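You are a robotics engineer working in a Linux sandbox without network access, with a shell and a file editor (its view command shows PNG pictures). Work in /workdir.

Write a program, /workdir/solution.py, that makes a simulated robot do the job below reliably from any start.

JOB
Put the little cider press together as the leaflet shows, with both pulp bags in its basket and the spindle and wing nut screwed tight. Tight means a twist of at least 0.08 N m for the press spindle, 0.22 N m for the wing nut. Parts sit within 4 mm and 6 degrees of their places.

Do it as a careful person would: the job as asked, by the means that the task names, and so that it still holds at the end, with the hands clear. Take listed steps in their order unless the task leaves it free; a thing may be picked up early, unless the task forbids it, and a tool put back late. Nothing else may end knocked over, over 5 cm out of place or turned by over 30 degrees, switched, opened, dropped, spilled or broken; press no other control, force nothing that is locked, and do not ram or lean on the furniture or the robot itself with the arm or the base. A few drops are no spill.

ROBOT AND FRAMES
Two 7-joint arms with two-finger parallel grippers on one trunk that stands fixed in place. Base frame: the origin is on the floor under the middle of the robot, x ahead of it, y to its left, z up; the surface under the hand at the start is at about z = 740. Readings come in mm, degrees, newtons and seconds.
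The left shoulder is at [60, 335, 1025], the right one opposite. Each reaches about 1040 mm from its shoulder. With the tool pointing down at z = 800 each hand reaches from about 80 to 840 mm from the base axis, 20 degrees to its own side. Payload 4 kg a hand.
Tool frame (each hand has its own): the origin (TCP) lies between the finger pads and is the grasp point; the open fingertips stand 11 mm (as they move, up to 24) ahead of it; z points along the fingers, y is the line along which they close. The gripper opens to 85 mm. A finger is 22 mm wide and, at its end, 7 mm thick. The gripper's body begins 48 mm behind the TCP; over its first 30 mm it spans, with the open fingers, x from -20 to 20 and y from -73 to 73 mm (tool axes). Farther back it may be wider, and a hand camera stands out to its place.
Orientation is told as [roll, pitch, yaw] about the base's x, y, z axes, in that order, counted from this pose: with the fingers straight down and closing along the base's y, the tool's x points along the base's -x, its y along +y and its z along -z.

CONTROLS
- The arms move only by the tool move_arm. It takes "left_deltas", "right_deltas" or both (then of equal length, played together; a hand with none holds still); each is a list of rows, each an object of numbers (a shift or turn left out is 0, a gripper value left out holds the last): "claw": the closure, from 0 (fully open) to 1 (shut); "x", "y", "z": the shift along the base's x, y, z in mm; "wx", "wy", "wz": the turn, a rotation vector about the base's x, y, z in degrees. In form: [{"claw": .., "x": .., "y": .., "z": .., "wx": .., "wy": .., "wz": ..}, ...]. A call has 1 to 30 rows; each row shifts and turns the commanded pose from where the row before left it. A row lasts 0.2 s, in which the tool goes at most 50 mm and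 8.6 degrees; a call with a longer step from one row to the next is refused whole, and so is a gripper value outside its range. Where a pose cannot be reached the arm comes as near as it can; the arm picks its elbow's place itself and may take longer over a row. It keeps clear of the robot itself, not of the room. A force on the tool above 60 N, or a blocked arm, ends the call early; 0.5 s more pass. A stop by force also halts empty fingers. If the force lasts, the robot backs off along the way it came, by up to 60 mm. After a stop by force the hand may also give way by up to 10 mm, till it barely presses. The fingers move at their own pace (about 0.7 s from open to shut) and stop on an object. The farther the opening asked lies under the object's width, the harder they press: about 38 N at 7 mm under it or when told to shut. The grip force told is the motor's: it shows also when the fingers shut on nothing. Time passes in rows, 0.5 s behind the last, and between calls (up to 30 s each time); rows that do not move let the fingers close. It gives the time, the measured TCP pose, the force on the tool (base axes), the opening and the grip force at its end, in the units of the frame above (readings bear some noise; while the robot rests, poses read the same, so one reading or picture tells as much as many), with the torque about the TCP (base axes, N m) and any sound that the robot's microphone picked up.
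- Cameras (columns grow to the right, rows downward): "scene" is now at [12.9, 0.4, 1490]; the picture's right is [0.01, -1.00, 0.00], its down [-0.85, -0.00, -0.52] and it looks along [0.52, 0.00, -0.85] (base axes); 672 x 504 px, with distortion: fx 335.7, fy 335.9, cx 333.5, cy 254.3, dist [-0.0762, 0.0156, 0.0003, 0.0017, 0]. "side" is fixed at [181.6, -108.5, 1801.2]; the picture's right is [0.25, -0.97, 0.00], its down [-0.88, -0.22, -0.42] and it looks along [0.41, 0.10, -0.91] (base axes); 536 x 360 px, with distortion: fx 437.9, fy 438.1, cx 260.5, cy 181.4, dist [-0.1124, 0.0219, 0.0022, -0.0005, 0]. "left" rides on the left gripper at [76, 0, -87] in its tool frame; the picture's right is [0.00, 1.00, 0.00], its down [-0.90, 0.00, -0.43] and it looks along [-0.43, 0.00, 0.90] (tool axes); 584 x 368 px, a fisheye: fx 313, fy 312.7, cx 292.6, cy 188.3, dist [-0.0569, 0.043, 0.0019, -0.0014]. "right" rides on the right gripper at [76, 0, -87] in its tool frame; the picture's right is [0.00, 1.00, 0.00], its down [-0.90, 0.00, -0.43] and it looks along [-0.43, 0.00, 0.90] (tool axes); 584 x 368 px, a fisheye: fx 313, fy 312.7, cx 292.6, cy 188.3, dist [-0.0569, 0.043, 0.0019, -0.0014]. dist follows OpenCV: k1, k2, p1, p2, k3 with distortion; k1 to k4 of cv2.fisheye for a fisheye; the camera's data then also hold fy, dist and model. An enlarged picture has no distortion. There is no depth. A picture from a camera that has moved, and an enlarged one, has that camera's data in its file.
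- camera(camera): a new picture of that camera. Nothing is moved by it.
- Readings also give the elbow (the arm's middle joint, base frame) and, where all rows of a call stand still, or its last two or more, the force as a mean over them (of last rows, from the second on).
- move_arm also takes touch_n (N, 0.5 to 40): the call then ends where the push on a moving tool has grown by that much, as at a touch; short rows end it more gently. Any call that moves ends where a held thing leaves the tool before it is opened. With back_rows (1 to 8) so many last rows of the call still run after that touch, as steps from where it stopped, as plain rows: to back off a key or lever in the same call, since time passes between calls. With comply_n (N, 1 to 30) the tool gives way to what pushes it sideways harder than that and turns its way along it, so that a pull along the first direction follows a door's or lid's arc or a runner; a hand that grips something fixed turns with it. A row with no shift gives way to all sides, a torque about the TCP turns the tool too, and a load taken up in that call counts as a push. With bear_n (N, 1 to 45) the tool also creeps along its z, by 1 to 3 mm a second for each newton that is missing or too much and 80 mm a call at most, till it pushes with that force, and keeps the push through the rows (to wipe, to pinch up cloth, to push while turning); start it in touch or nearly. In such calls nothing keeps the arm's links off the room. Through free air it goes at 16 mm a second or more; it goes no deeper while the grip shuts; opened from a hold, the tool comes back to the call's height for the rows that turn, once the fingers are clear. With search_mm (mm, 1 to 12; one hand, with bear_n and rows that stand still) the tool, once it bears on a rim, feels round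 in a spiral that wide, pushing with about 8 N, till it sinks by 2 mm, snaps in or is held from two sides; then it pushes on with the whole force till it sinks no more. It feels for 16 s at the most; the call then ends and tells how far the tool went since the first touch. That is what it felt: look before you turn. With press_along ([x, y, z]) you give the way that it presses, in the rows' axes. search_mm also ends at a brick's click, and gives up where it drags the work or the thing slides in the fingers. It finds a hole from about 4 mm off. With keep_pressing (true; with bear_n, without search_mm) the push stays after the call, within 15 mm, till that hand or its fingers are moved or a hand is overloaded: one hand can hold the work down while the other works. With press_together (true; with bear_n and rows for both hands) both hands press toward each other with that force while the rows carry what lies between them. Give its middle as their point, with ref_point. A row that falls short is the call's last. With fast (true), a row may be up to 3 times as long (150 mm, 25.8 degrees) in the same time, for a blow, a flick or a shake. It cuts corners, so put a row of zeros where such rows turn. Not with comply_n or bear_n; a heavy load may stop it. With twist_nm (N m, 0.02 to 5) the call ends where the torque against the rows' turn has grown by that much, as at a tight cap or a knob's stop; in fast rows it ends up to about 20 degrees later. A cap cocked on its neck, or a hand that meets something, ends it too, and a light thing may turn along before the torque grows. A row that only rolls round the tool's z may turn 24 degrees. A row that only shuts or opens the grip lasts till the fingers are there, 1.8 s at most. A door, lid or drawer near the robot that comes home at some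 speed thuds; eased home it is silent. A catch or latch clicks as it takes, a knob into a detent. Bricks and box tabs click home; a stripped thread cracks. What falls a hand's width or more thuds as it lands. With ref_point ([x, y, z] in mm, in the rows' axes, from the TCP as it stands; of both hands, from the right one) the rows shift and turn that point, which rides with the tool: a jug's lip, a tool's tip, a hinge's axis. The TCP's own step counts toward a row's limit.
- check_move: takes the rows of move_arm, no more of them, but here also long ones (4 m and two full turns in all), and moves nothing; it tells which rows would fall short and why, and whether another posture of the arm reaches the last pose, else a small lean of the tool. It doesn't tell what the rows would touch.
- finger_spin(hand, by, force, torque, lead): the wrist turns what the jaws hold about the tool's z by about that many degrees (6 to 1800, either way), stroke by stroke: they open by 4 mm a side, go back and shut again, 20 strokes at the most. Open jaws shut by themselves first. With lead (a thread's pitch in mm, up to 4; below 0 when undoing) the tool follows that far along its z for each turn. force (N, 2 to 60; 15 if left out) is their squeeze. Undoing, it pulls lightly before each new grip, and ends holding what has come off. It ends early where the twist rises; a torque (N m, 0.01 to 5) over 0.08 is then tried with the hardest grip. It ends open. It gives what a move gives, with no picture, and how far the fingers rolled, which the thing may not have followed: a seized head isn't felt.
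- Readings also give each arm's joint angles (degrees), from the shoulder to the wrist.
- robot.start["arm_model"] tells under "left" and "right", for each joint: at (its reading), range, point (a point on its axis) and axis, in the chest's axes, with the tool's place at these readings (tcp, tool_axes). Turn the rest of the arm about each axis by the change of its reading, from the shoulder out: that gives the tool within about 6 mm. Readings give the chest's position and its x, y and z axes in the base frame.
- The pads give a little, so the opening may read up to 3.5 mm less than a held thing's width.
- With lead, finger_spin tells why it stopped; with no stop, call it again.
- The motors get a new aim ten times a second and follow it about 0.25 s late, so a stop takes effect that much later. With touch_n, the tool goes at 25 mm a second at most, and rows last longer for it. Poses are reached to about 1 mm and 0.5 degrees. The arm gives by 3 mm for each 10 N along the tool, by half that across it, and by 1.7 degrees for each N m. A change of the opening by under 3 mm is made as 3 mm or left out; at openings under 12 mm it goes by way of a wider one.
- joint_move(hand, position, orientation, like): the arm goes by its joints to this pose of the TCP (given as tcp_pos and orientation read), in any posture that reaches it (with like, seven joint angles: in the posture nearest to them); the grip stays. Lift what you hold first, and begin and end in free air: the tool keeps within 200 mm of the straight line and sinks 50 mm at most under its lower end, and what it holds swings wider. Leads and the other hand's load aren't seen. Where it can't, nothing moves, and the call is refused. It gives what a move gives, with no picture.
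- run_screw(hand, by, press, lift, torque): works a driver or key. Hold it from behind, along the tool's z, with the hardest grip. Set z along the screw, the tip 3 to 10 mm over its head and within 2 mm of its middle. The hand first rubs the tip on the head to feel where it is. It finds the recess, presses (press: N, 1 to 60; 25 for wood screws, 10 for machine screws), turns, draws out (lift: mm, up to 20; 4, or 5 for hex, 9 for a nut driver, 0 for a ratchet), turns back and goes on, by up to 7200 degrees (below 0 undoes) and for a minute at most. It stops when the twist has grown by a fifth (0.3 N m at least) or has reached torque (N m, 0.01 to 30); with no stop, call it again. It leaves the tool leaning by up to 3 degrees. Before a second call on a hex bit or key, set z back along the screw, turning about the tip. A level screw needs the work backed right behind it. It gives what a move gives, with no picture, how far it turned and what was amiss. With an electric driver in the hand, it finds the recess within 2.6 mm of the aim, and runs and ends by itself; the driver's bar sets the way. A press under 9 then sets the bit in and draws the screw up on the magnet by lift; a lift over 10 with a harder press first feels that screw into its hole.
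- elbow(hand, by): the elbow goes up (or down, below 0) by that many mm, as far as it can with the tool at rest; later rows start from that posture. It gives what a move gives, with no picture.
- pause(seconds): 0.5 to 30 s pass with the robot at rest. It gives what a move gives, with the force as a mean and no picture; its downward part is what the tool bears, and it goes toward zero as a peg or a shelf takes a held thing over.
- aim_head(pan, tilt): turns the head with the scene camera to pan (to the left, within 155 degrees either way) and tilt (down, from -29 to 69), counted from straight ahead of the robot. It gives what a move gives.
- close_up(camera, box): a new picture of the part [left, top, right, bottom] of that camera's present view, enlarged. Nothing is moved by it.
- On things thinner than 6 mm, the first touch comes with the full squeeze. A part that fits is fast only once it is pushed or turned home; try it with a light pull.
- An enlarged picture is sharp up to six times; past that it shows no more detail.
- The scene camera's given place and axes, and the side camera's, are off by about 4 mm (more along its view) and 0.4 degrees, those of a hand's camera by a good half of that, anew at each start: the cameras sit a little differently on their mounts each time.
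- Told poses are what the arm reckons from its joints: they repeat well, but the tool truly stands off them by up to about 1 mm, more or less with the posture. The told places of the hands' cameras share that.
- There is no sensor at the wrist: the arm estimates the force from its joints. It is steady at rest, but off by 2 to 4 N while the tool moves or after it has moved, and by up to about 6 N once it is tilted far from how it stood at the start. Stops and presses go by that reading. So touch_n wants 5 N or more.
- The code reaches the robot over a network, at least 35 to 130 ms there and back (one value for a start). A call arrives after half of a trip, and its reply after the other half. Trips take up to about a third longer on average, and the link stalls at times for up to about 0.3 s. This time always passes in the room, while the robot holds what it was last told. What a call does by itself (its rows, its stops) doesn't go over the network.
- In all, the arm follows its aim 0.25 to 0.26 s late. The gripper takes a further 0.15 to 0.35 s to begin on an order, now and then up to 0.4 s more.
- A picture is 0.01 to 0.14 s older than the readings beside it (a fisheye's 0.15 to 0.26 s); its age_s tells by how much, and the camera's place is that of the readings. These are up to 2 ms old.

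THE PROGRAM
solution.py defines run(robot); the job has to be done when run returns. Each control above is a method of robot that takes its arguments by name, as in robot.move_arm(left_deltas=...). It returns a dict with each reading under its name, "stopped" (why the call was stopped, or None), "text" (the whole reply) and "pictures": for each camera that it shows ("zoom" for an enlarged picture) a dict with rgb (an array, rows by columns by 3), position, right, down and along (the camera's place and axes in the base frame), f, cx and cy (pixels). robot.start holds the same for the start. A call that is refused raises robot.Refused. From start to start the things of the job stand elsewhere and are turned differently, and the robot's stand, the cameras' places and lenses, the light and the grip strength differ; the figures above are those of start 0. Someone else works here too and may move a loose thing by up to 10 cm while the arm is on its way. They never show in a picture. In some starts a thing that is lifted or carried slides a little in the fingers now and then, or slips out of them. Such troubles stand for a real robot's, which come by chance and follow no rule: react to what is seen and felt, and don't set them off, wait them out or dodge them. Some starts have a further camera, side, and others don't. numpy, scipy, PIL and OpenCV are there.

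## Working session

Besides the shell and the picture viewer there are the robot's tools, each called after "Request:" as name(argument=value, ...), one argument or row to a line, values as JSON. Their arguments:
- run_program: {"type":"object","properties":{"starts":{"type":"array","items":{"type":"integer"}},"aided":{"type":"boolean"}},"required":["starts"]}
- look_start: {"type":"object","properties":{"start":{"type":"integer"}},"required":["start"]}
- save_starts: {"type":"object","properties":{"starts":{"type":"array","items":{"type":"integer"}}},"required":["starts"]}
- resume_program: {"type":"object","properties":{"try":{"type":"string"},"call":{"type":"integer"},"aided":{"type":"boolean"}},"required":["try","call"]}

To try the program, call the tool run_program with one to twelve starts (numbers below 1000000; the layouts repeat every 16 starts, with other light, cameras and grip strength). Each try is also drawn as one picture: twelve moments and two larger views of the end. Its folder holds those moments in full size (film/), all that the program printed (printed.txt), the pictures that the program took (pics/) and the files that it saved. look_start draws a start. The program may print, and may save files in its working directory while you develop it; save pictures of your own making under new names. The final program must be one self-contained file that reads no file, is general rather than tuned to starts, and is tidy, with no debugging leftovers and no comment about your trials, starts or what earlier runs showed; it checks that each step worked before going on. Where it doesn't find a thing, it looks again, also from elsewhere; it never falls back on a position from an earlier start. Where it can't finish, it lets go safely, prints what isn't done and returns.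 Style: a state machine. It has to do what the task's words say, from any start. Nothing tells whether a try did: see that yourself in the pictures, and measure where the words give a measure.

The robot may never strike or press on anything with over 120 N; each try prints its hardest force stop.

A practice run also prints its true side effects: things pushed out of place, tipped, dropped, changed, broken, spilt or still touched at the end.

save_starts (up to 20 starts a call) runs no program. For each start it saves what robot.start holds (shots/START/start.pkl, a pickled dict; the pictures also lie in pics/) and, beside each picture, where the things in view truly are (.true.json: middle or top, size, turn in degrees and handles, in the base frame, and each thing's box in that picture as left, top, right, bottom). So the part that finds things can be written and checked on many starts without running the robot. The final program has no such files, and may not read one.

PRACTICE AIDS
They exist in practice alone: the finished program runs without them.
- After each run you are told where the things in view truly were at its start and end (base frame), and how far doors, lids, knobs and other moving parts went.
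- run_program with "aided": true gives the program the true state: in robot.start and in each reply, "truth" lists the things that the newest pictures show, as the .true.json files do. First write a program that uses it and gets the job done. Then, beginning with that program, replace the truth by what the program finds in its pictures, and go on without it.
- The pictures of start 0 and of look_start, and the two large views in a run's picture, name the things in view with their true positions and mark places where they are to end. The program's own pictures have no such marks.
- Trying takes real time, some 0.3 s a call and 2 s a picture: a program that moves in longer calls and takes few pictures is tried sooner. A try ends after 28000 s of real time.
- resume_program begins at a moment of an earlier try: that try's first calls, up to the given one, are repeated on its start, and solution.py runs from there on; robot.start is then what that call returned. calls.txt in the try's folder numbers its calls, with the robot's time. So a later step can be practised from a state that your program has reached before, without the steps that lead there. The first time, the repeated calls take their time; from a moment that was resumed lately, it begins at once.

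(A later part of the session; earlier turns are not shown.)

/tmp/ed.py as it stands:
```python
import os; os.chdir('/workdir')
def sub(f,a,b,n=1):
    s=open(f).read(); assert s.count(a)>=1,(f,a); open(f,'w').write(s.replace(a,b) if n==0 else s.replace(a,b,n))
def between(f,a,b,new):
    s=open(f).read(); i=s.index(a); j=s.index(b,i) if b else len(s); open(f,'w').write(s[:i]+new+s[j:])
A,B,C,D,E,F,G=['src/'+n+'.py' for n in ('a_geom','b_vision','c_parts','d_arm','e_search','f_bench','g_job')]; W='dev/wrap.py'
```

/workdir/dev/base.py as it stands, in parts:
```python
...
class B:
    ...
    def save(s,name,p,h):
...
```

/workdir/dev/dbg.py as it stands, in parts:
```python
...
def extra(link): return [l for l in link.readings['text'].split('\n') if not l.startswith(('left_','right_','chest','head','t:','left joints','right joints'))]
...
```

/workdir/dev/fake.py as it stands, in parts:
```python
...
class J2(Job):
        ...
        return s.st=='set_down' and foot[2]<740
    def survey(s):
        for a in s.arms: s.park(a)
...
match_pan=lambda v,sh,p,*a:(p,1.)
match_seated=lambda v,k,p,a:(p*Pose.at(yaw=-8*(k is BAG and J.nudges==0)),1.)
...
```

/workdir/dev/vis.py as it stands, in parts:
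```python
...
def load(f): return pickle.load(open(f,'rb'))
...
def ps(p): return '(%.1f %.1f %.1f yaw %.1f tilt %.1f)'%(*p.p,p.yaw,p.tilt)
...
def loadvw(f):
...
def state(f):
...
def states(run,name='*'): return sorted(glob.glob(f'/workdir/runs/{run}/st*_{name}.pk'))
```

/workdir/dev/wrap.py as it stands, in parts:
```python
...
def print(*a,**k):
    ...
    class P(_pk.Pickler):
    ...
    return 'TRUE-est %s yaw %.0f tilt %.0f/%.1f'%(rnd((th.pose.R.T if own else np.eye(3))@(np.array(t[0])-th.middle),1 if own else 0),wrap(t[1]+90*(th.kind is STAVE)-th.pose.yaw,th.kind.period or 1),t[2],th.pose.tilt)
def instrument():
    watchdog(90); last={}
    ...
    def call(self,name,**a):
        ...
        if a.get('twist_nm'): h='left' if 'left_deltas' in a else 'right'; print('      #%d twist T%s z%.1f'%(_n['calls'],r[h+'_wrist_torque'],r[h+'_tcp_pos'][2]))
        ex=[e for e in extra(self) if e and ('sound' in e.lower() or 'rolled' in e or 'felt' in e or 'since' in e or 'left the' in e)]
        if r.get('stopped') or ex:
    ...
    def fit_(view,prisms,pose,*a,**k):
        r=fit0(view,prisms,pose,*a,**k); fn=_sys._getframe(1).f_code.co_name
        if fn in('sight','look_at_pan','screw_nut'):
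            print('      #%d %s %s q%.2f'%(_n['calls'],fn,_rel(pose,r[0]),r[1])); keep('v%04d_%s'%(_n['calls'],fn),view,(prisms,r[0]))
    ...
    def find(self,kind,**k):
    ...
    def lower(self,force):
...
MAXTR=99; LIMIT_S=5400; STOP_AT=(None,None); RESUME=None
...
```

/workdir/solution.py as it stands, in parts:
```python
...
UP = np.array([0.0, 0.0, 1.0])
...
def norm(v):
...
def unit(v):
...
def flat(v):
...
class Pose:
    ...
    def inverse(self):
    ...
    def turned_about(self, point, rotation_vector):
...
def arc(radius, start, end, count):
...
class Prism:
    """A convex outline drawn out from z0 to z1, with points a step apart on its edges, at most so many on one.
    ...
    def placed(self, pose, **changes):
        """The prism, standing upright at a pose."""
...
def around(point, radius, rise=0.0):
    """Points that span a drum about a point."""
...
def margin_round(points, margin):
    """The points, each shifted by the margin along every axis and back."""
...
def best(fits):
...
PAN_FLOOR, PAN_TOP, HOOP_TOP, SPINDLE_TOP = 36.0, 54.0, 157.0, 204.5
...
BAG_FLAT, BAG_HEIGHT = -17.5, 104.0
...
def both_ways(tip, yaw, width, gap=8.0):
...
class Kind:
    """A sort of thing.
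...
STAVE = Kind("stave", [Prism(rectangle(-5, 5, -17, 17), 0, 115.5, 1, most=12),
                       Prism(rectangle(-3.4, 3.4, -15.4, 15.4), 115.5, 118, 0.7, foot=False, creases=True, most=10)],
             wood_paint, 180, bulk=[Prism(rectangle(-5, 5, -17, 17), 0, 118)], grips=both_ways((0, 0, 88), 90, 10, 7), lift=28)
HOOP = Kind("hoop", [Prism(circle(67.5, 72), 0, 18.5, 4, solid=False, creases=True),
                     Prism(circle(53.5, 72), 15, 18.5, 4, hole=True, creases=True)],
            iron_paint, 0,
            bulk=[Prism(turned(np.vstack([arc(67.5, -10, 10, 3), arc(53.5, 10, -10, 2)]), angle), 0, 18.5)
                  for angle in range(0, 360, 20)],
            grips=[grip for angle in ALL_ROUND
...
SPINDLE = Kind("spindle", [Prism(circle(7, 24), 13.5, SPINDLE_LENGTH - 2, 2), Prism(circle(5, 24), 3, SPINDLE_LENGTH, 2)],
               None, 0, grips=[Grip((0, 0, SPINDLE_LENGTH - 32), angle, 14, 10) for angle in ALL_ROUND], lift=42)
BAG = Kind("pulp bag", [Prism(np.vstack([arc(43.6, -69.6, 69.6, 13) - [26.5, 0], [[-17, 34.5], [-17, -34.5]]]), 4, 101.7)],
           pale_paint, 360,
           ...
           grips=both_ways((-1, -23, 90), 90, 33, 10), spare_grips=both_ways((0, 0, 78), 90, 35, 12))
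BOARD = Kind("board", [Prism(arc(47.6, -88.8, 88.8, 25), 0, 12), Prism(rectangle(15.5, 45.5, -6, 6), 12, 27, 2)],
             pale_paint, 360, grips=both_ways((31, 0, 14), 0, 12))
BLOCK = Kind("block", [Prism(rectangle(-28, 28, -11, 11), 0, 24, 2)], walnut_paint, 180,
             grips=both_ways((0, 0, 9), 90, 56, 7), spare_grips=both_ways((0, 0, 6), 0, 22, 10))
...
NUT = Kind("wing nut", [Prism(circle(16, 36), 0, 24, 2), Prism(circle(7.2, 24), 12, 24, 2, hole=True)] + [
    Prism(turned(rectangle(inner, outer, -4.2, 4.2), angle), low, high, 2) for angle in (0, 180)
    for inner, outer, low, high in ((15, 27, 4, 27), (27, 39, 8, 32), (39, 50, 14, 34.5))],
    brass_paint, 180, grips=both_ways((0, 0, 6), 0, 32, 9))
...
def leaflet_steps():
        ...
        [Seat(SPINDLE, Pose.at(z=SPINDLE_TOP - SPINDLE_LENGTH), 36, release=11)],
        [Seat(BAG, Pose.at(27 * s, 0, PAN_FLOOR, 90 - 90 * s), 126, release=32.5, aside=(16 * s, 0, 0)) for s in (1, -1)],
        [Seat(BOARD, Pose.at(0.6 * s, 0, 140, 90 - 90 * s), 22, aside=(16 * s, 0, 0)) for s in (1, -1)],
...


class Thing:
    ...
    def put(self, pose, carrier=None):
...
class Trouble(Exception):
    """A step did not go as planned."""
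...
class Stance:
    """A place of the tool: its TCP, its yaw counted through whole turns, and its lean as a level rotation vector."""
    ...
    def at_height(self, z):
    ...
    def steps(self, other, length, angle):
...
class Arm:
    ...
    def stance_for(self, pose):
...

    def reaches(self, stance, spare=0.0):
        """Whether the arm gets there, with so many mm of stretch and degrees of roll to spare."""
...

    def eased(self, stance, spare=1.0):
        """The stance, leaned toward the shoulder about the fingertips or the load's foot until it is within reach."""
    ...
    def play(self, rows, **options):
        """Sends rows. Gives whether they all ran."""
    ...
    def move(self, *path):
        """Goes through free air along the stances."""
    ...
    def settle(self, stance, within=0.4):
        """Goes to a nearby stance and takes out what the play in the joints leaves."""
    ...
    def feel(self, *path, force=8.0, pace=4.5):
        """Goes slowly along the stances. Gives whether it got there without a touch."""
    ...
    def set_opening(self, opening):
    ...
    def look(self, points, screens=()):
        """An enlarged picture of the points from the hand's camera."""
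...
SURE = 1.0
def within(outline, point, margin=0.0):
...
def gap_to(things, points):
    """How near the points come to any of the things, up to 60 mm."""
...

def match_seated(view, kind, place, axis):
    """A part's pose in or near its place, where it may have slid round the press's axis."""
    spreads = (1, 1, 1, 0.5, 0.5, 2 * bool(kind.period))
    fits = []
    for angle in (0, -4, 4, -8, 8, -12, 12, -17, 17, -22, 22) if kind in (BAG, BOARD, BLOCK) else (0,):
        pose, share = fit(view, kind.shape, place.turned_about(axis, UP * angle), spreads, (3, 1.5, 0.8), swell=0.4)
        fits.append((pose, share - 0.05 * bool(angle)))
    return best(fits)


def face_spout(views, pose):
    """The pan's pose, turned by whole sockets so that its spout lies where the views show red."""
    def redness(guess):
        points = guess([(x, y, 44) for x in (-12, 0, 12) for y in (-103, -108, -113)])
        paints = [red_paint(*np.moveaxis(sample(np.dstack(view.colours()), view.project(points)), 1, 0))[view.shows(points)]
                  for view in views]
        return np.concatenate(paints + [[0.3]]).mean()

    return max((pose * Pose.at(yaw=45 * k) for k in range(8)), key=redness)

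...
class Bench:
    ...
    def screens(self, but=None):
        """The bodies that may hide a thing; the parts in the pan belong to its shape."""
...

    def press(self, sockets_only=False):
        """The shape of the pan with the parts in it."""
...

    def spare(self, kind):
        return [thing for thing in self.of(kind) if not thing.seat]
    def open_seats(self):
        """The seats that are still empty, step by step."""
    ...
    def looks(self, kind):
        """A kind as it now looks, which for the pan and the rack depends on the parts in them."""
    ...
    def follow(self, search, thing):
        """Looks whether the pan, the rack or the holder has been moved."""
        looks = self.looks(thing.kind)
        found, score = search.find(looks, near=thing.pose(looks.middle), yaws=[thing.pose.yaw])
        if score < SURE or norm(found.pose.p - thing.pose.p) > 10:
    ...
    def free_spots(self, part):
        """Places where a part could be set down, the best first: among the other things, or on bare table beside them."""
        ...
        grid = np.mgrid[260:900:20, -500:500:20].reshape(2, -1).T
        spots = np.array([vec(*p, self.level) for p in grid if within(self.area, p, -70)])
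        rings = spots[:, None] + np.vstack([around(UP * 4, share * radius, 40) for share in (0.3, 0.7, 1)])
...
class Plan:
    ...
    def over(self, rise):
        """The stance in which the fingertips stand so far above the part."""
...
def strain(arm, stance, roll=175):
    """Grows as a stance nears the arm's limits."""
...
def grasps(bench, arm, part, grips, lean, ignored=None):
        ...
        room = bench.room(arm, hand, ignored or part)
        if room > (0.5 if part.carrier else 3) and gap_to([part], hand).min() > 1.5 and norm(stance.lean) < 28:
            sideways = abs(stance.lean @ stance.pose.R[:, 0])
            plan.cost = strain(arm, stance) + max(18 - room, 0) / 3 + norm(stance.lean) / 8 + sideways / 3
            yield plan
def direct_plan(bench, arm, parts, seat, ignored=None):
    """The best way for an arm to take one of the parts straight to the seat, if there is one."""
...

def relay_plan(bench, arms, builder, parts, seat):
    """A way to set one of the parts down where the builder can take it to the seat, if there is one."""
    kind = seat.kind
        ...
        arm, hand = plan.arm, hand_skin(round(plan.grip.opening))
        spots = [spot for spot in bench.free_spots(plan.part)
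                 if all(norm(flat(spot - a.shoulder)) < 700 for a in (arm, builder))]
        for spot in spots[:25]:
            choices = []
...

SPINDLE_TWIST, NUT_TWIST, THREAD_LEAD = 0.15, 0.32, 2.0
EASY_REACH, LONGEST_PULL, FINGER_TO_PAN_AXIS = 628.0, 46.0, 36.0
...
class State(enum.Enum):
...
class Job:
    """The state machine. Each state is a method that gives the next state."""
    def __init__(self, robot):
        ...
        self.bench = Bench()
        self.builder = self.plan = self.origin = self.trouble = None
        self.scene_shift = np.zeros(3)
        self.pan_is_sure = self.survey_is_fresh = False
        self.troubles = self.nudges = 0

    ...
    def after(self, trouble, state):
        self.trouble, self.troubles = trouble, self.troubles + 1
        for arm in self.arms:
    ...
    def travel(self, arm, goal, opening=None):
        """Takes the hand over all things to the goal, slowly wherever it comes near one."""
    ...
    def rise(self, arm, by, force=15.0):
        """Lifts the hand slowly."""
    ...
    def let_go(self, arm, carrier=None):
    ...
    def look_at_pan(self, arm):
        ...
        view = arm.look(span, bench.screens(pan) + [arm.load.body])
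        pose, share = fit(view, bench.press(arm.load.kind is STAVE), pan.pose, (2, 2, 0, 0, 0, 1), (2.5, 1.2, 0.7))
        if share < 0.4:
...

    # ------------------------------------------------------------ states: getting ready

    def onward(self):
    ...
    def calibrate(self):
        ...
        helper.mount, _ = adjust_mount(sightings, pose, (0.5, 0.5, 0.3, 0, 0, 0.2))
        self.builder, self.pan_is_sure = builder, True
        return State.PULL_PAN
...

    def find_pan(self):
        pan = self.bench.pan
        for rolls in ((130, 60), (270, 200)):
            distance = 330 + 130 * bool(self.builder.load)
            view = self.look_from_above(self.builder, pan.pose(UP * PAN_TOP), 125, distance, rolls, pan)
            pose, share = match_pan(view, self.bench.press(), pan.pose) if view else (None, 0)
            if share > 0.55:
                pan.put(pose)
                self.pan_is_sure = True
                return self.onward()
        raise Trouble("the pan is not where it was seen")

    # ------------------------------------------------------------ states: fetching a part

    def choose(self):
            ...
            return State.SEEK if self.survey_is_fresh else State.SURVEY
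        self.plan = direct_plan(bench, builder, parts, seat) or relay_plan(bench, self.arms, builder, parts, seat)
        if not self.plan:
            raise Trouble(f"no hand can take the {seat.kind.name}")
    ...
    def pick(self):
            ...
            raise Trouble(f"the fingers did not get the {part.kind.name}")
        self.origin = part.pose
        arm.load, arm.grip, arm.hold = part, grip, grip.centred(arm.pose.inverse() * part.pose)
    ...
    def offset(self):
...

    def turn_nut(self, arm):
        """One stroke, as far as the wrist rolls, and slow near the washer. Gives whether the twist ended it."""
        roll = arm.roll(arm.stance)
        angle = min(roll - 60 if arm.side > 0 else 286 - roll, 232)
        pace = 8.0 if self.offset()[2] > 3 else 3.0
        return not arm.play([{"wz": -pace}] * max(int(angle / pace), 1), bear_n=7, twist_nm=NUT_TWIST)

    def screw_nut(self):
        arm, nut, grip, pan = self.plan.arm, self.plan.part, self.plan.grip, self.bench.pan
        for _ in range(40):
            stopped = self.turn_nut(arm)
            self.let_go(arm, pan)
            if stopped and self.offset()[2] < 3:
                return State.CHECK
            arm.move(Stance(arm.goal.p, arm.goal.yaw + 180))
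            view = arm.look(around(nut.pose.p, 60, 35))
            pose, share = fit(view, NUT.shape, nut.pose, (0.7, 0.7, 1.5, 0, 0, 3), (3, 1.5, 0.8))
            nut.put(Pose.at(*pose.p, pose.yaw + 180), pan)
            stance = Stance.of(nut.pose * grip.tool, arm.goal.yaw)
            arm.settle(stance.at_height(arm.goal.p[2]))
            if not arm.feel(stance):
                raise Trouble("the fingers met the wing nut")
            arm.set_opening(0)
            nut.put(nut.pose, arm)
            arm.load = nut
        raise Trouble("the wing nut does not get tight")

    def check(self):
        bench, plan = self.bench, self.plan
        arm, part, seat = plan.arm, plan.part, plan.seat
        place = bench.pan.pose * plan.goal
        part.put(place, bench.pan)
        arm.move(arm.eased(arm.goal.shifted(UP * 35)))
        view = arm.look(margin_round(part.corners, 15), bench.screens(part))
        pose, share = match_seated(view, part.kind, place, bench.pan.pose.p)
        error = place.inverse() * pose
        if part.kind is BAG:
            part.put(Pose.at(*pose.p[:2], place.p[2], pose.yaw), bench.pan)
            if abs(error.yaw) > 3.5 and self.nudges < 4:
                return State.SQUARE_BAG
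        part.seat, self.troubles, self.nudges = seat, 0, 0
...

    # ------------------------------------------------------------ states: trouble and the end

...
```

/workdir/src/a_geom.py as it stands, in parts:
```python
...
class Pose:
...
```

```bash
cd /workdir; cat > /tmp/r6.py <<'E'
exec(open('/workdir/dev/vis.py').read())
import re,os,collections
from multiprocessing import Pool
def job(s):
    run=f'029_start{s}'; rows=[]; rng=np.random.default_rng(s)
    sts=states(run,'SEAT'); ref=None
    for vw in sorted(glob.glob(f'runs/{run}/v*_look_at_pan.vw')):
        n=int(os.path.basename(vw)[1:5]); f=[f for f in sts if int(os.path.basename(f)[2:6])<n][-1]
        J=state(f); b=J.bench; v,bd=loadvw(vw); kind=J.plan.part.kind
        if ref is None: ref=b.pan.pose
        k=len(b.on(b.pan)); full=SOCKETS+RIM+b.press()[len(SOCKETS)+bool(k):]
        A=lambda shape,pose: fit(v,shape,pose,(2,2,0,0,0,1),(2.5,1.2,0.7))
        ps_,qs=A(b.press(True),ref); pf,qf=A(full,ref)
        bad=[A(full,ref.shifted(d*heading(rng.uniform(0,360)))*Pose.at(yaw=rng.uniform(-10,10)))[1] for d in (10,20,40,70)]
        e=Edges(v,b.press(True),ref,.7)
        rows.append((s,k,qs,qf,max(bad),*(ps_.p-ref.p)[:2],wrap(ps_.yaw-ref.yaw),*(pf.p-ref.p)[:2],wrap(pf.yaw-ref.yaw),e.in_view))
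    return rows
with Pool(6) as P: R=np.array(sum(P.map(job,(48,49,50,51,53,54,55,57,58,59,62,63)),[]))
np.save('/tmp/r6.npy',R)
for k in range(18):
    r=R[R[:,1]==k]
    if len(r): print(k,len(r),'qs %.2f/%.2f'%(r[:,2].min(),np.median(r[:,2])),'qf %.2f/%.2f'%(r[:,3].min(),np.median(r[:,3])),'bad %.2f/%.2f'%(np.median(r[:,4]),r[:,4].max()),'sock d %.1f/%.1f yaw %.1f'%(np.median(np.hypot(r[:,5],r[:,6])),np.hypot(r[:,5],r[:,6]).max(),abs(r[:,7]).max()),'full d %.1f/%.1f yaw %.1f'%(np.median(np.hypot(r[:,8],r[:,9])),np.hypot(r[:,8],r[:,9]).max(),abs(r[:,10]).max()),'n',int(np.median(r[:,11])))
E
nproc; timeout 500 python3 /tmp/r6.py; timeout 100 python3 /tmp/q8.py | grep "pan err"
```

```text
2
0 12 qs 0.90/0.93 qf 0.74/0.82 bad 0.21/0.29 sock d 0.5/1.1 yaw 0.1 full d 0.5/1.0 yaw 0.1 n 309
1 12 qs 0.64/0.82 qf 0.54/0.72 bad 0.20/0.27 sock d 0.5/1.0 yaw 0.2 full d 0.6/0.9 yaw 0.3 n 302
2 12 qs 0.62/0.75 qf 0.55/0.68 bad 0.20/0.23 sock d 0.5/0.9 yaw 0.2 full d 0.5/0.9 yaw 0.3 n 290
3 12 qs 0.56/0.75 qf 0.58/0.73 bad 0.24/0.30 sock d 0.5/1.1 yaw 0.4 full d 0.5/0.8 yaw 0.3 n 227
4 12 qs 0.59/0.65 qf 0.68/0.73 bad 0.28/0.34 sock d 0.6/1.2 yaw 0.4 full d 0.3/1.2 yaw 0.3 n 208
5 12 qs 0.44/0.53 qf 0.61/0.70 bad 0.27/0.33 sock d 0.4/1.4 yaw 0.5 full d 0.6/1.1 yaw 0.3 n 234
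6 18 qs 0.36/0.42 qf 0.61/0.66 bad 0.27/0.38 sock d 0.7/1.6 yaw 1.0 full d 0.4/0.7 yaw 0.4 n 199
7 21 qs 0.35/0.41 qf 0.62/0.67 bad 0.29/0.39 sock d 1.5/3.4 yaw 1.8 full d 0.2/0.9 yaw 0.2 n 172
8 10 qs 0.43/0.50 qf 0.60/0.71 bad 0.36/0.42 sock d 1.4/2.2 yaw 0.4 full d 0.4/1.4 yaw 0.3 n 136
9 10 qs 0.25/0.38 qf 0.54/0.67 bad 0.32/0.40 sock d 1.3/2.5 yaw 0.7 full d 1.2/1.8 yaw 1.9 n 114
10 10 qs 0.23/0.57 qf 0.56/0.70 bad 0.34/0.45 sock d 2.0/3.7 yaw 1.2 full d 0.9/2.2 yaw 1.0 n 58
11 8 qs 0.00/0.52 qf 0.59/0.75 bad 0.30/0.41 sock d 2.1/3.3 yaw 0.7 full d 0.8/2.1 yaw 1.3 n 19
12 8 qs 0.44/0.70 qf 0.53/0.67 bad 0.24/0.36 sock d 1.4/2.1 yaw 0.8 full d 0.6/1.2 yaw 0.8 n 80
13 8 qs 0.00/0.44 qf 0.36/0.72 bad 0.25/0.32 sock d 1.3/2.7 yaw 1.7 full d 0.4/1.0 yaw 1.2 n 15
14 7 qs 0.51/0.80 qf 0.51/0.75 bad 0.24/0.45 sock d 1.5/2.1 yaw 1.3 full d 0.6/1.3 yaw 1.8 n 76
15 7 qs 0.00/0.52 qf 0.47/0.78 bad 0.24/0.43 sock d 1.4/2.2 yaw 1.2 full d 0.7/1.6 yaw 0.9 n 17
16 7 qs 0.00/0.41 qf 0.68/0.78 bad 0.28/0.32 sock d 1.7/2.5 yaw 1.3 full d 1.2/2.2 yaw 0.9 n 21
17 7 qs 0.00/0.00 qf 0.52/0.85 bad 0.29/0.37 sock d 0.7/0.9 yaw 0.7 full d 0.8/1.8 yaw 0.8 n 12
     pan err 1.0,-0.2 0.6,0.1 0.9,0.5 1.8,-0.6 1.7,-0.1 1.0,-0.5 1.0,-0.9 1.2,-1.0 h1.7,-0.2 s2.5,-0.9 p0.9,0.8 p0.9,0.8 p0.9,0.8 p0.9,0.8 p0.9,0.8 p1.9,-0.5 p1.9,-0.5 b2.6,0.1 b1.5,-0.6 b2.0,-0.6 b1.9,-0.9 w2.4,-0.6 w2.7,0.0
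     pan err 0.5,1.8 -0.3,1.5 0.1,1.7 0.4,1.6 0.2,1.1 0.4,1.2 0.2,1.4 2.2,4.3 h0.7,2.1 s1.0,3.3 p1.1,2.9 p1.1,2.9 p1.1,2.9 p1.1,2.9 p1.1,2.9 p0.9,2.0 p0.9,2.0 p0.9,2.0 p0.9,2.0 p0.9,2.0 b0.2,1.7 b0.7,1.6 b1.4,3.2 b1.7,3.5 w1.6,3.4 w1.2,4.2
     pan err -1.7,0.6 -1.6,0.6 -1.5,0.6 -0.7,-0.1 -0.6,0.0 -1.7,-0.5 -1.4,0.5 0.0,1.6 h-0.6,0.3 s0.0,-0.4 p0.2,0.1 p0.2,0.1 p0.2,0.1 p0.2,0.1 p0.2,0.1
     pan err 1.9,1.5 1.1,1.5 1.0,1.2 1.2,0.4 1.7,0.1 0.4,0.5 1.6,0.8 3.1,2.0 h1.8,-0.1 s2.3,-1.2 p1.2,-1.2 p0.8,-1.0 p0.8,-1.0 p0.8,-1.0 p0.8,-1.0 p0.8,-1.0 b1.1,0.8 b1.6,0.3 b0.3,0.1 b0.0,0.2 w1.3,-0.2
     pan err -0.0,1.1 -0.7,0.7 -0.3,1.2 0.2,0.6 0.2,0.6 -0.3,0.5 -0.6,-0.3 -0.7,-0.2 h0.1,0.5 s0.9,1.1 p0.7,0.8 p0.7,0.8 p1.0,1.2 p1.0,1.2 p1.0,1.2 p1.0,1.2 p1.0,1.2 b0.1,2.5
     pan err 1.4,-0.0 1.3,0.8 1.8,0.0 1.7,0.4 2.3,0.5 1.8,0.4 1.3,-0.8 1.0,-0.7 h1.6,0.4 s2.0,0.0 p1.7,-0.7 p1.7,-0.7 p1.6,-0.2 p1.6,-0.2 b2.1,-0.1 b1.9,0.5 b1.2,-0.3 b1.5,-0.6 w1.8,-0.2 w2.2,0.3
     pan err -0.7,0.5 -1.3,-0.1 -0.6,0.4 -0.6,-0.1 -0.5,-0.5 -0.6,0.2 -0.4,1.0 1.6,2.0 h-0.4,0.6 s0.6,1.3 p0.1,0.4 p0.4,0.1 p0.4,0.1 p0.4,0.1 p0.4,0.1 b-0.6,0.8 b-0.3,0.8 b0.3,0.9 b0.4,1.1 w0.4,0.6 w0.1,1.7
     pan err 0.4,-0.9 0.3,-0.7 0.3,-0.9 0.5,-0.3 1.1,-0.1 0.8,-1.3 1.1,-1.3 0.6,-1.3 h1.2,-0.7 s1.7,0.1 p1.1,0.9 p1.1,0.9 p1.1,0.9 p0.8,-0.8 p0.8,-0.8 b0.2,-0.3 b1.0,-1.0 b1.0,-0.5 b1.2,-0.5 w1.3,-0.8 w0.8,-0.3
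     pan err 0.5,-0.9 0.3,-0.5 -0.1,-0.8 0.4,0.2 1.2,-0.2 0.8,-0.2 0.4,-1.7 0.1,-1.5 h1.0,0.2 s1.5,0.5 p1.1,0.6
     pan err 2.3,-0.7 1.9,-0.5 2.2,-0.6 2.2,-0.6 1.9,-0.8 2.4,-1.2 1.9,-0.6 2.9,0.4 h2.2,-0.3 s2.2,-0.9 p1.9,-0.9 p2.3,-0.6 p2.3,-0.6 p2.3,-0.6 p2.3,-0.6 b2.6,-0.1 b2.9,-0.7 b2.2,-0.6 b2.1,-0.4 w2.6,-0.6 w2.9,-0.5
```

```bash
cd /workdir; rm -rf /tmp/src_bak4; cp -r src /tmp/src_bak4; cat > /tmp/p2.py <<'E'
exec(open('/tmp/ed.py').read())
# parts
between(C,'BAG = Kind("pulp bag"','BOARD = Kind','''HALF_MOON = np.vstack([arc(43.6, -69.6, 69.6, 13) - [26.5, 0], [[-17, 34.5], [-17, -34.5]]])
BAG_TOP = [Prism(HALF_MOON, 100.5, 101.7, 2, contrast=(1, 0, 0))]
BAG = Kind("pulp bag", [Prism(HALF_MOON, 4, 101.7)], pale_paint, 360,
           bulk=[Prism(np.vstack([arc(44.5, -70, 70, 9) - [26.8, 0], [[-17.7, 35], [-17.7, -35]]]), 0, BAG_HEIGHT)],
           grips=both_ways((-9, 0, 80), 0, 82, 1.6), spare_grips=both_ways((0, 0, 78), 90, 35, 12))
''')
sub(C,"126, release=32.5,","126, release=42.5,")
# arm
sub(D,'''    def reaches(self, stance, spare=0.0):''','''    def spans(self, spot, spare=0.0):
        """Whether a spot on the table is near enough for the upright hand."""
        return norm(flat(spot - self.shoulder)) < 695 - spare

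    def reaches(self, stance, spare=0.0):''')
# search
between(E,'def match_seated(','def face_spout','''def match_seated(view, kind, place, axis):
    """A part's pose in or near its place, where it may have slid round the press's axis or, failing that, aside."""
    shape, give = (BAG_TOP, 3) if kind is BAG else (kind.shape, 1)
    spreads = (give, give, 1, 0.5, 0.5, 2 * give * bool(kind.period))

    def attempt(angle, shift):
        guess = place.turned_about(axis, UP * angle).shifted(shift)
        pose, share = fit(view, shape, guess, spreads, (2 + give, 1.5, 0.8), swell=0.4)
        return pose, share - 0.05 * bool(angle) - 0.1 * any(shift)

    angles = (0, -4, 4, -8, 8, -12, 12, -17, 17, -22, 22) if kind in (BAG, BOARD, BLOCK, NUT) else (0,)
    found = best(attempt(angle, np.zeros(3)) for angle in angles)
    if found[1] < 0.65 and kind in (BOARD, BLOCK):
        shifts = np.vstack([around(np.zeros(3), radius)[:8] for radius in (5, 10)])
        found = best([found] + [attempt(angle, shift) for angle in (0, -8, 8) for shift in shifts])
    return found


''')
# bench
between(F,'    def press(self, sockets_only=False):','    def spare(','''    def press(self):
        """The shape of the pan with the parts in it."""
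        shape = SOCKETS + RIM * bool(self.on(self.pan))
        for part in self.on(self.pan):
            shape += [prism.placed(part.local, mute=True) for prism in part.kind.bulk if part.kind is not STAVE]
            if part.kind in (STAVE, HOOP, SPINDLE):
                shape += [prism.placed(part.local, step=3) for prism in part.kind.shape]
        return shape

''')
between(F,'        looks = self.looks(thing.kind)\n        found, score = search.find(looks, near','    def survey(','''        looks, pose = self.looks(thing.kind), thing.pose
        found, score = search.find(looks, near=pose(looks.middle), yaws=[pose.yaw])
        if score < SURE or norm(found.pose.p - pose.p) > 10:
            found, score = best([(found, score), search.find(looks, yaws=pose.yaw + np.arange(-36, 37, 12))])
            if score >= SURE and norm(found.pose.p - pose.p) > 10:
                thing.put(Pose.at(*found.pose.p, pose.yaw + wrap(found.pose.yaw - pose.yaw, looks.period)))

''')
sub(F,"within(self.area, p, -70)","within(self.area, p, -25)")
sub(F,"gap_to([part], hand).min() > 1.5 and norm(stance.lean) < 28:","gap_to([part], hand).min() > grip.gap / 4 and norm(stance.lean) < 28:")
sub(F,"+ norm(stance.lean) / 8 + sideways / 3","+ norm(stance.lean) / 8 + sideways / 3 + 8 / grip.gap")
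sub(F,'''def relay_plan(bench, arms, builder, parts, seat):
    """A way to set one of the parts down where the builder can take it to the seat, if there is one."""''','''def relay_plan(bench, arms, builder, parts, seat, spared=()):
    """A way to set one of the parts down where the builder can take it to the seat, if there is one.

    The table within reach of the spared arms is left free.
    """''')
between(F,'        spots = [spot for spot in bench.free_spots(plan.part)','        for spot in spots[:25]','''        spots = [spot for spot in bench.free_spots(plan.part)
                 if arm.spans(spot) and builder.spans(spot) and not any(other.spans(spot, -90) for other in spared)]
''')
open(F,'a').write('''

def clearing_plan(bench, builder, helper):
    """A way to move a part out of the strip of table that both arms reach, if there is one."""
    seats = {seat.kind: seat for step in bench.open_seats() for seat in step}
    parts = [part for part in bench.on(None) if part.kind in seats and helper.spans(part.middle, -40)]
    for part in sorted(parts, key=lambda part: max(norm(part.middle - arm.shoulder) for arm in (builder, helper))):
        if plan := relay_plan(bench, [builder], builder, [part], seats[part.kind], [helper]):
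            return plan
    return None
''')
# job
sub(G,"SPINDLE_TWIST, NUT_TWIST, THREAD_LEAD = 0.15, 0.32, 2.0","SPINDLE_TWIST, NUT_TWIST, LAST_NUT_TWIST, THREAD_LEAD = 0.15, 0.32, 0.45, 2.0")
sub(G,"self.builder = self.plan = self.origin = self.trouble = None","self.builder = self.helper = self.plan = self.origin = None")
sub(G,"self.pan_is_sure = self.survey_is_fresh = False\n        self.troubles = self.nudges = 0","self.pan_is_sure = self.pan_was_sought = self.survey_is_fresh = False\n        self.troubles = self.corrections = 0")
sub(G,"self.trouble, self.troubles = trouble, self.troubles + 1","self.troubles += 1")
between(G,"        pose, share = fit(view, bench.press(arm.load.kind is STAVE)","    # ------------------------------------------------------------ states: getting ready",'''        pose, share = fit(view, bench.press(), pan.pose, (2, 2, 0, 0, 0, 1), (2.5, 1.2, 0.7))
        shift = pose.p - pan.pose.p
        if share > 0.48:
            pan.put(pose if arm.load.kind is STAVE else pan.pose.shifted(unit(shift) * max(norm(shift) - 1.2, 0)))
        elif not self.pan_was_sought:
            raise Trouble("the pan is not to be made out where it was")

    def look_at_seated(self, arm, part, place):
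        """The pose of a part that the hand has just let go near a place, or None if it does not show there."""
        bench = self.bench
        view = arm.look(margin_round(place(part.kind.corners), 15), bench.screens(part))
        pose, share = match_seated(view, part.kind, place, bench.pan.pose.p)
        if share < 0.6:
            rolls = sorted((60, 130, 200, 270), key=lambda roll: abs(abs(roll - arm.roll(arm.goal)) - 100))
            if view := self.look_from_above(arm, place(part.kind.middle), part.kind.radius + 20, 260, rolls, part):
                pose, share = best([(pose, share), match_seated(view, part.kind, place, bench.pan.pose.p)])
        return pose if share > 0.5 else None

''')
sub(G,"self.builder, self.pan_is_sure = builder, True","self.builder, self.helper, self.pan_is_sure = builder, helper, True")
between(G,"    def find_pan(self):","    # ------------------------------------------------------------ states: fetching",'''    def find_pan(self):
        pan = self.bench.pan
        arms = sorted((self.builder, self.helper), key=lambda arm: bool(arm.load))
        for arm, rolls in itertools.product(arms, ((130, 60), (270, 200))):
            view = self.look_from_above(arm, pan.pose(UP * PAN_TOP), 125, 330 + 130 * bool(arm.load), rolls, pan)
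            pose, share = match_pan(view, self.bench.press(), pan.pose) if view else (None, 0)
            if share > 0.52:
                if norm(pose.p - pan.pose.p) > 2 or abs(wrap(pose.yaw - pan.pose.yaw)) > 1.5:
                    pan.put(pose)
                self.pan_is_sure = self.pan_was_sought = True
                return self.onward()
        raise Trouble("the pan is not where it was seen")

''')
sub(G,'''        self.plan = direct_plan(bench, builder, parts, seat) or relay_plan(bench, self.arms, builder, parts, seat)
''','''        self.plan = (direct_plan(bench, builder, parts, seat) or relay_plan(bench, self.arms, builder, parts, seat)
                     or clearing_plan(bench, builder, self.helper))
''')
between(G,"        self.survey_is_fresh = False\n        arm.settle(plan.over(30), 0.8)","        self.origin = part.pose",'''        self.survey_is_fresh = self.pan_was_sought = False
        arm.settle(plan.over(30), 0.8)
        if grip.gap < 3 and arm.feel(plan.over(14)):
            arm.settle(plan.over(14), 0.3)
        if not arm.feel(plan.over(0), plan.pick):
            raise Trouble(f"the fingers met something beside the {part.kind.name}")
        arm.set_opening(0)
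        if abs(arm.opening - grip.width) > 4:
            arm.set_opening(grip.opening)
            self.bench.things.remove(part)
            raise Trouble(f"the fingers did not get the {part.kind.name}")
''')
between(G,"    def turn_nut(self, arm):","    # ------------------------------------------------------------ states: trouble",'''    def turn_nut(self, arm):
        """One stroke, as far as the wrist rolls, and slow near the washer. Gives whether the nut is tight.

        The twist is read with some noise, so a stop counts only if a slower try at a higher twist stops too.
        """
        roll = arm.roll(arm.stance)
        angle = min(roll - 60 if arm.side > 0 else 286 - roll, 232)
        pace = 8.0 if self.offset()[2] > 3 else 3.0
        if arm.play([{"wz": -pace}] * max(int(angle / pace), 1), bear_n=7, twist_nm=NUT_TWIST) or self.offset()[2] > 8:
            return False
        return not arm.play([{"wz": -1.5}] * 30, twist_nm=LAST_NUT_TWIST) and "torque" in self.link.readings["stopped"]

    def take_nut_again(self, arm):
        """Rolls the wrist back by half a turn if it can, and grips the hub between the wings."""
        nut, pan = self.plan.part, self.bench.pan
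        back = Stance(arm.goal.p, arm.goal.yaw + 180)
        if 35 < arm.roll(back) < 310:
            arm.move(back)
            nut.put(nut.pose * Pose.at(yaw=180), pan)
        pose = self.look_at_seated(arm, nut, nut.pose)
        if not pose:
            raise Trouble("the wing nut is not to be seen on the spindle")
        nut.put(Pose.at(*pose.p, pose.yaw), pan)
        stance = arm.stance_for(nut.pose * self.plan.grip.tool)
        self.travel(arm, stance.shifted(UP * 36), straight=True)
        arm.settle(arm.goal)
        if not arm.feel(stance):
            raise Trouble("the fingers met the wing nut")
        arm.set_opening(0)
        nut.put(nut.pose, arm)
        arm.load = nut

    def screw_nut(self):
        arm, nut = self.plan.arm, self.plan.part
        for _ in range(40):
            if not arm.load:
                self.take_nut_again(arm)
            tight = self.turn_nut(arm)
            self.let_go(arm, self.bench.pan)
            if tight:
                self.plan.goal = nut.local
                return State.CHECK
        raise Trouble("the wing nut does not get tight")

    def check(self):
        bench, plan = self.bench, self.plan
        arm, part, seat = plan.arm, plan.part, plan.seat
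        place = bench.pan.pose * plan.goal
        part.put(place, bench.pan)
        arm.move(arm.eased(arm.goal.shifted(UP * 35)))
        pose = self.look_at_seated(arm, part, place)
        if not pose:
            bench.things.remove(part)
            raise Trouble(f"the {part.kind.name} is not in its seat")
        error = place.inverse() * pose
        if part.kind in (BAG, BOARD, BLOCK):
            part.put(Pose.at(*pose.p[:2], place.p[2], pose.yaw), bench.pan)
            if (abs(error.yaw) > 4.5 or norm(flat(error.p)) > 3.5 and part.kind is not BAG) and self.corrections < 3:
                self.corrections += 1
                return State.SQUARE_BAG if part.kind is BAG else State.CHOOSE
        part.seat, self.troubles, self.corrections = seat, 0, 0
        return State.CHOOSE if any(seat.kind is step[0].kind for step in bench.open_seats()) else State.SURVEY

    def square_bag(self):
        """One finger of the open hand pushes back the end of the bag's flat side that stands out."""
        arm, bag, opening = self.plan.arm, self.plan.part, 76
        place = self.bench.pan.pose * self.plan.goal
        error = place.inverse() * bag.pose
        end = np.sign(error.yaw)
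        start = error((BAG_FLAT, 35 * end, 0))[0] - 3

        def pad_at(x, height):
            stances = [arm.stance_for(place * grip.tool) for grip in both_ways((x + opening / 2, 31 * end, height), 90, opening)]
            return arm.eased(min(stances, key=lambda stance: strain(arm, stance)))

        self.travel(arm, pad_at(start, BAG_HEIGHT + 75), opening)
        arm.feel(pad_at(start, BAG_HEIGHT + 10))
        arm.settle(pad_at(start, BAG_HEIGHT + 10))
        arm.feel(pad_at(start, BAG_HEIGHT - 22), force=6, pace=3)
        arm.feel(arm.goal.shifted(place.R[:, 0] * (BAG_FLAT + self.corrections - start)), force=8, pace=1.5)
        arm.feel(arm.goal.shifted(-4 * place.R[:, 0]), force=8, pace=1.5)
        self.rise(arm, 60)
        return State.CHECK

''')
sub(G,"        self.travel(arm, stance.shifted(UP * 36), straight=True)\n        arm.settle(arm.goal)\n","        over = stance.at_height(arm.goal.p[2])\n        arm.move(arm.eased(over))\n        arm.settle(arm.eased(over))\n")
sub(W,"if fn in('sight','look_at_pan','screw_nut'):","if fn in('sight','look_at_pan'):")
sub(W,"ex=[e for e in extra(self) if e and ('sound' in e.lower() or 'rolled' in e or 'felt' in e or 'since' in e or 'left the' in e)]","ex=[e for e in extra(self) if e and not e.startswith(('stopped in row','ran ')) and 'of its own' not in e and _new(e)]")
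sub(W,"def instrument():","_seen={}\ndef _new(e):\n    import re; k=re.sub(r'[-\\d.]+','',e); _seen[k]=_seen.get(k,0)+1\n    return _seen[k]<2 or any(w in e.lower() for w in ('sound','thud','crack','heard','click','rolled','since'))\ndef instrument():")
E
python3 /tmp/p2.py; cat > dev/e14.py <<'E'

def run(robot):
    instrument(); job=Job(robot); B=job.bench; L=job.link
    st=State.SURVEY
    while st is not State.CHOOSE: st=getattr(job,st.name.lower())()
    B.steps=B.steps[2:]+B.steps[:2]
    global STOP_AT; STOP_AT=('CHOOSE',lambda j:j.bench.open_seats()[0][0].kind is BOARD)
    global MAXTR; MAXTR=2
    job.run(st)
E
cat src/[a-z]_*.py dev/dbg.py dev/wrap.py dev/e14.py > solution.py; python3 -m pyflakes solution.py | head; python3 -c "import solution"; cat dev/fake.py | head -60; cat > /tmp/r7.py <<'E'
exec(open('/workdir/dev/vis.py').read())
import time
j=state(states('029_start62','CHOOSE')[-1]); b=j.bench
b.overview=loadvw('runs/029_start62/v0431_survey.vw')[0]
seat=b.open_seats()[0][0]; bl,he=j.arms
for k in range(5):
    t=time.time(); parts=b.spare(BAG)
    p=direct_plan(b,bl,parts,seat) or relay_plan(b,j.arms,bl,parts,seat) or clearing_plan(b,bl,he)
    print(p and (p.arm.name,p.part.kind.name,ps(p.part.pose),ps(p.goal),bool(p.seat),p.grip),time.time()-t)
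    if not p or p.seat: break
    p.part.put(p.goal)
E
timeout 300 python3 /tmp/r7.py
```

```text
"""Kinematic stand-in: checks the planner on the 16 layouts."""
exec(open('/workdir/dev/vis.py').read())
import time
EXTRA={0:((666,169),(537,-332),(858,-354)),1:((618,327),(663,-168),(446,-276)),2:((715,219),(753,-228),(490,-100)),3:((621,275),(687,33),(457,-155)),5:((558,311),(632,-194),(330,-100)),6:((664,313),(745,-251),(605,-238)),7:((670,222),(600,-130),(561,-256)),9:((670,218),(588,-106),(446,-38)),10:((623,316),(539,1),(615,-259)),11:((725,364),(704,-140),(736,-5)),14:((716,203),(839,-357),(586,-330)),15:((674,315),(761,-85),(757,-233)),
 4:((570,300),(680,-200),(480,-220)),8:((667,266),(650,-380),(640,-60)),12:((610,350),(560,-300),(400,-200)),13:((660,230),(600,-350),(720,-80))}
class Fake:
    class Refused(Exception): pass
    def __init__(s,st):
        s.start=st; s.r=dict(st); s.t=0; s.calls=0
    def move_arm(s,left_deltas=None,right_deltas=None,**o):
        h='left' if left_deltas else 'right'; rows=left_deltas or right_deltas; r=s.r; s.calls+=1
        assert 1<=len(rows)<=30
        p=np.array(r[h+'_tcp_pos'],float); R=Rotation.from_euler('xyz',r[h+'_orientation'],degrees=True).as_matrix(); stop=None
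        for row in rows:
            d=vec(*[row.get(k,0) for k in 'xyz']); w=vec(*[row.get(k,0) for k in ('wx','wy','wz')])
            assert norm(d)<=50 and norm(w)<=8.6,row
            p=p+d; R=turn(w)@R; s.t+=max(.2,norm(d)/25*('touch_n' in o))
            if 'claw' in row:
                op=float(np.interp(row['claw'],[0,.25,.5,.7,.85,1],[85.2,64.3,42.4,25.2,12.4,0])); s.t+=.8
                r[h+'_opening']=op if op>1 or not J.plan else J.plan.grip.width
            if 'touch_n' in o and J.floor(h,p,R): stop='touch'; break
        if 'twist_nm' in o: stop='twist'; p[2]-=17
        s.t+=.6
        r[h+'_tcp_pos']=p; r[h+'_orientation']=Rotation.from_matrix(R).as_euler('xyz',degrees=True)
        A=J.arms[h=='right']; pose=Pose(p,R@TOOL_DOWN); w=A.wrist(pose); r[h+'_elbow']=(w+A.shoulder)/2+UP*200
        ja=list(r[h+'_joint angles']); ja[6]=180-A.roll(A.stance_for(pose)); r[h+'_joint angles']=ja
        return dict(r,stopped=stop)
    def finger_spin(s,**o): return dict(s.r,stopped='twist')
class J2(Job):
    def floor(s,h,p,R):
        A=s.arms[h=='right']; pose=Pose(p,R@TOOL_DOWN)
        if not A.load: return s.st in('calibrate','pull_pan') and pose(vec(0,0,24))[2]<776
        foot=(pose*A.load.local).p
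        if s.st=='seat' and A.load.kind is not BAG:
            sp=s.bench.pan.pose(s.plan.goal.p); return norm(flat(foot-sp))<15 and foot[2]<sp[2]+s.plan.seat.release+3*(norm(flat(foot-sp))>6)
        return s.st=='set_down' and foot[2]<740
    def survey(s):
        for a in s.arms: s.park(a)
        return s.onward()
    def pan_sightings(s,arm,vp):
        print('   views',arm.name,[bool(s.look_from_above(arm,s.bench.pan.pose(vec(0,0,54)),125,d,r)) for d,r in vp])
    def calibrate(s):
        s.pan_sightings(s.arms[0],[(260,(40,70)),(180,(110,130)),(250,(180,200)),(180,(250,230)),(230,(320,290))])
        s.touch_pan_floor(s.arms[0],s.bench.pan.pose.p,bearing(s.bench.pan.pose.p-s.arms[0].shoulder)+175); s.rise(s.arms[0],30)
        s.pan_sightings(s.arms[1],[(270,(30,60)),(200,(100,70)),(240,(190,150))]); s.builder=s.arms[0]; s.pan_is_sure=True; return State.PULL_PAN
    def sight(s,*a): pass
    def look_at_load(s,*a): pass
    def look_at_pan(s,*a): pass
class V:
    screens=[]
    def clutter(s,sp,r): return np.zeros(len(sp))
Arm.look=lambda s,*a: V()
match_pan=lambda v,sh,p,*a:(p,1.)
match_seated=lambda v,k,p,a:(p*Pose.at(yaw=-8*(k is BAG and J.nudges==0)),1.)
fit=lambda v,sh,p,*a,**k:(p,1.)
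for n in map(int,sys.argv[1:]):
    T=truth(n); R=Fake(load(f'/workdir/shots/{n}/start.pkl')); J=J2(R); B=J.bench; B.overview=V()
    for k,p in T:
        if k!='stave': B.add(dict(pan=PAN,hoop=HOOP,bag=BAG,board=BOARD,block=BLOCK)[k],p)
    c=np.mean([p.p for k,p in T if k=='stave'],0); B.add(RACK,Pose.at(c[0],c[1],740))
('left', 'board', '(533.3 -101.2 740.2 yaw -69.1 tilt 0.0)', '(695.7 360.0 740.2 yaw 0.0 tilt 0.0)', False, Grip(tip=(31, 0, 14), yaw=180, width=12, gap=8.0)) 0.535393476486206
('left', 'block', '(742.1 -67.1 740.2 yaw 86.8 tilt 0.0)', '(720.0 480.0 740.2 yaw 90.0 tilt 0.0)', False, Grip(tip=(0, 0, 9), yaw=90, width=56, gap=7)) 8.891595840454102
('left', 'washer', '(594.8 -321.1 740.2 yaw 0.0 tilt 0.0)', '(660.0 480.0 740.2 yaw 60.0 tilt 0.0)', False, Grip(tip=(0, 0, 1.8), yaw=120, width=57, gap=8.0)) 9.138354063034058
None 8.8706533908844
python3.13: No module named pyflakes
```

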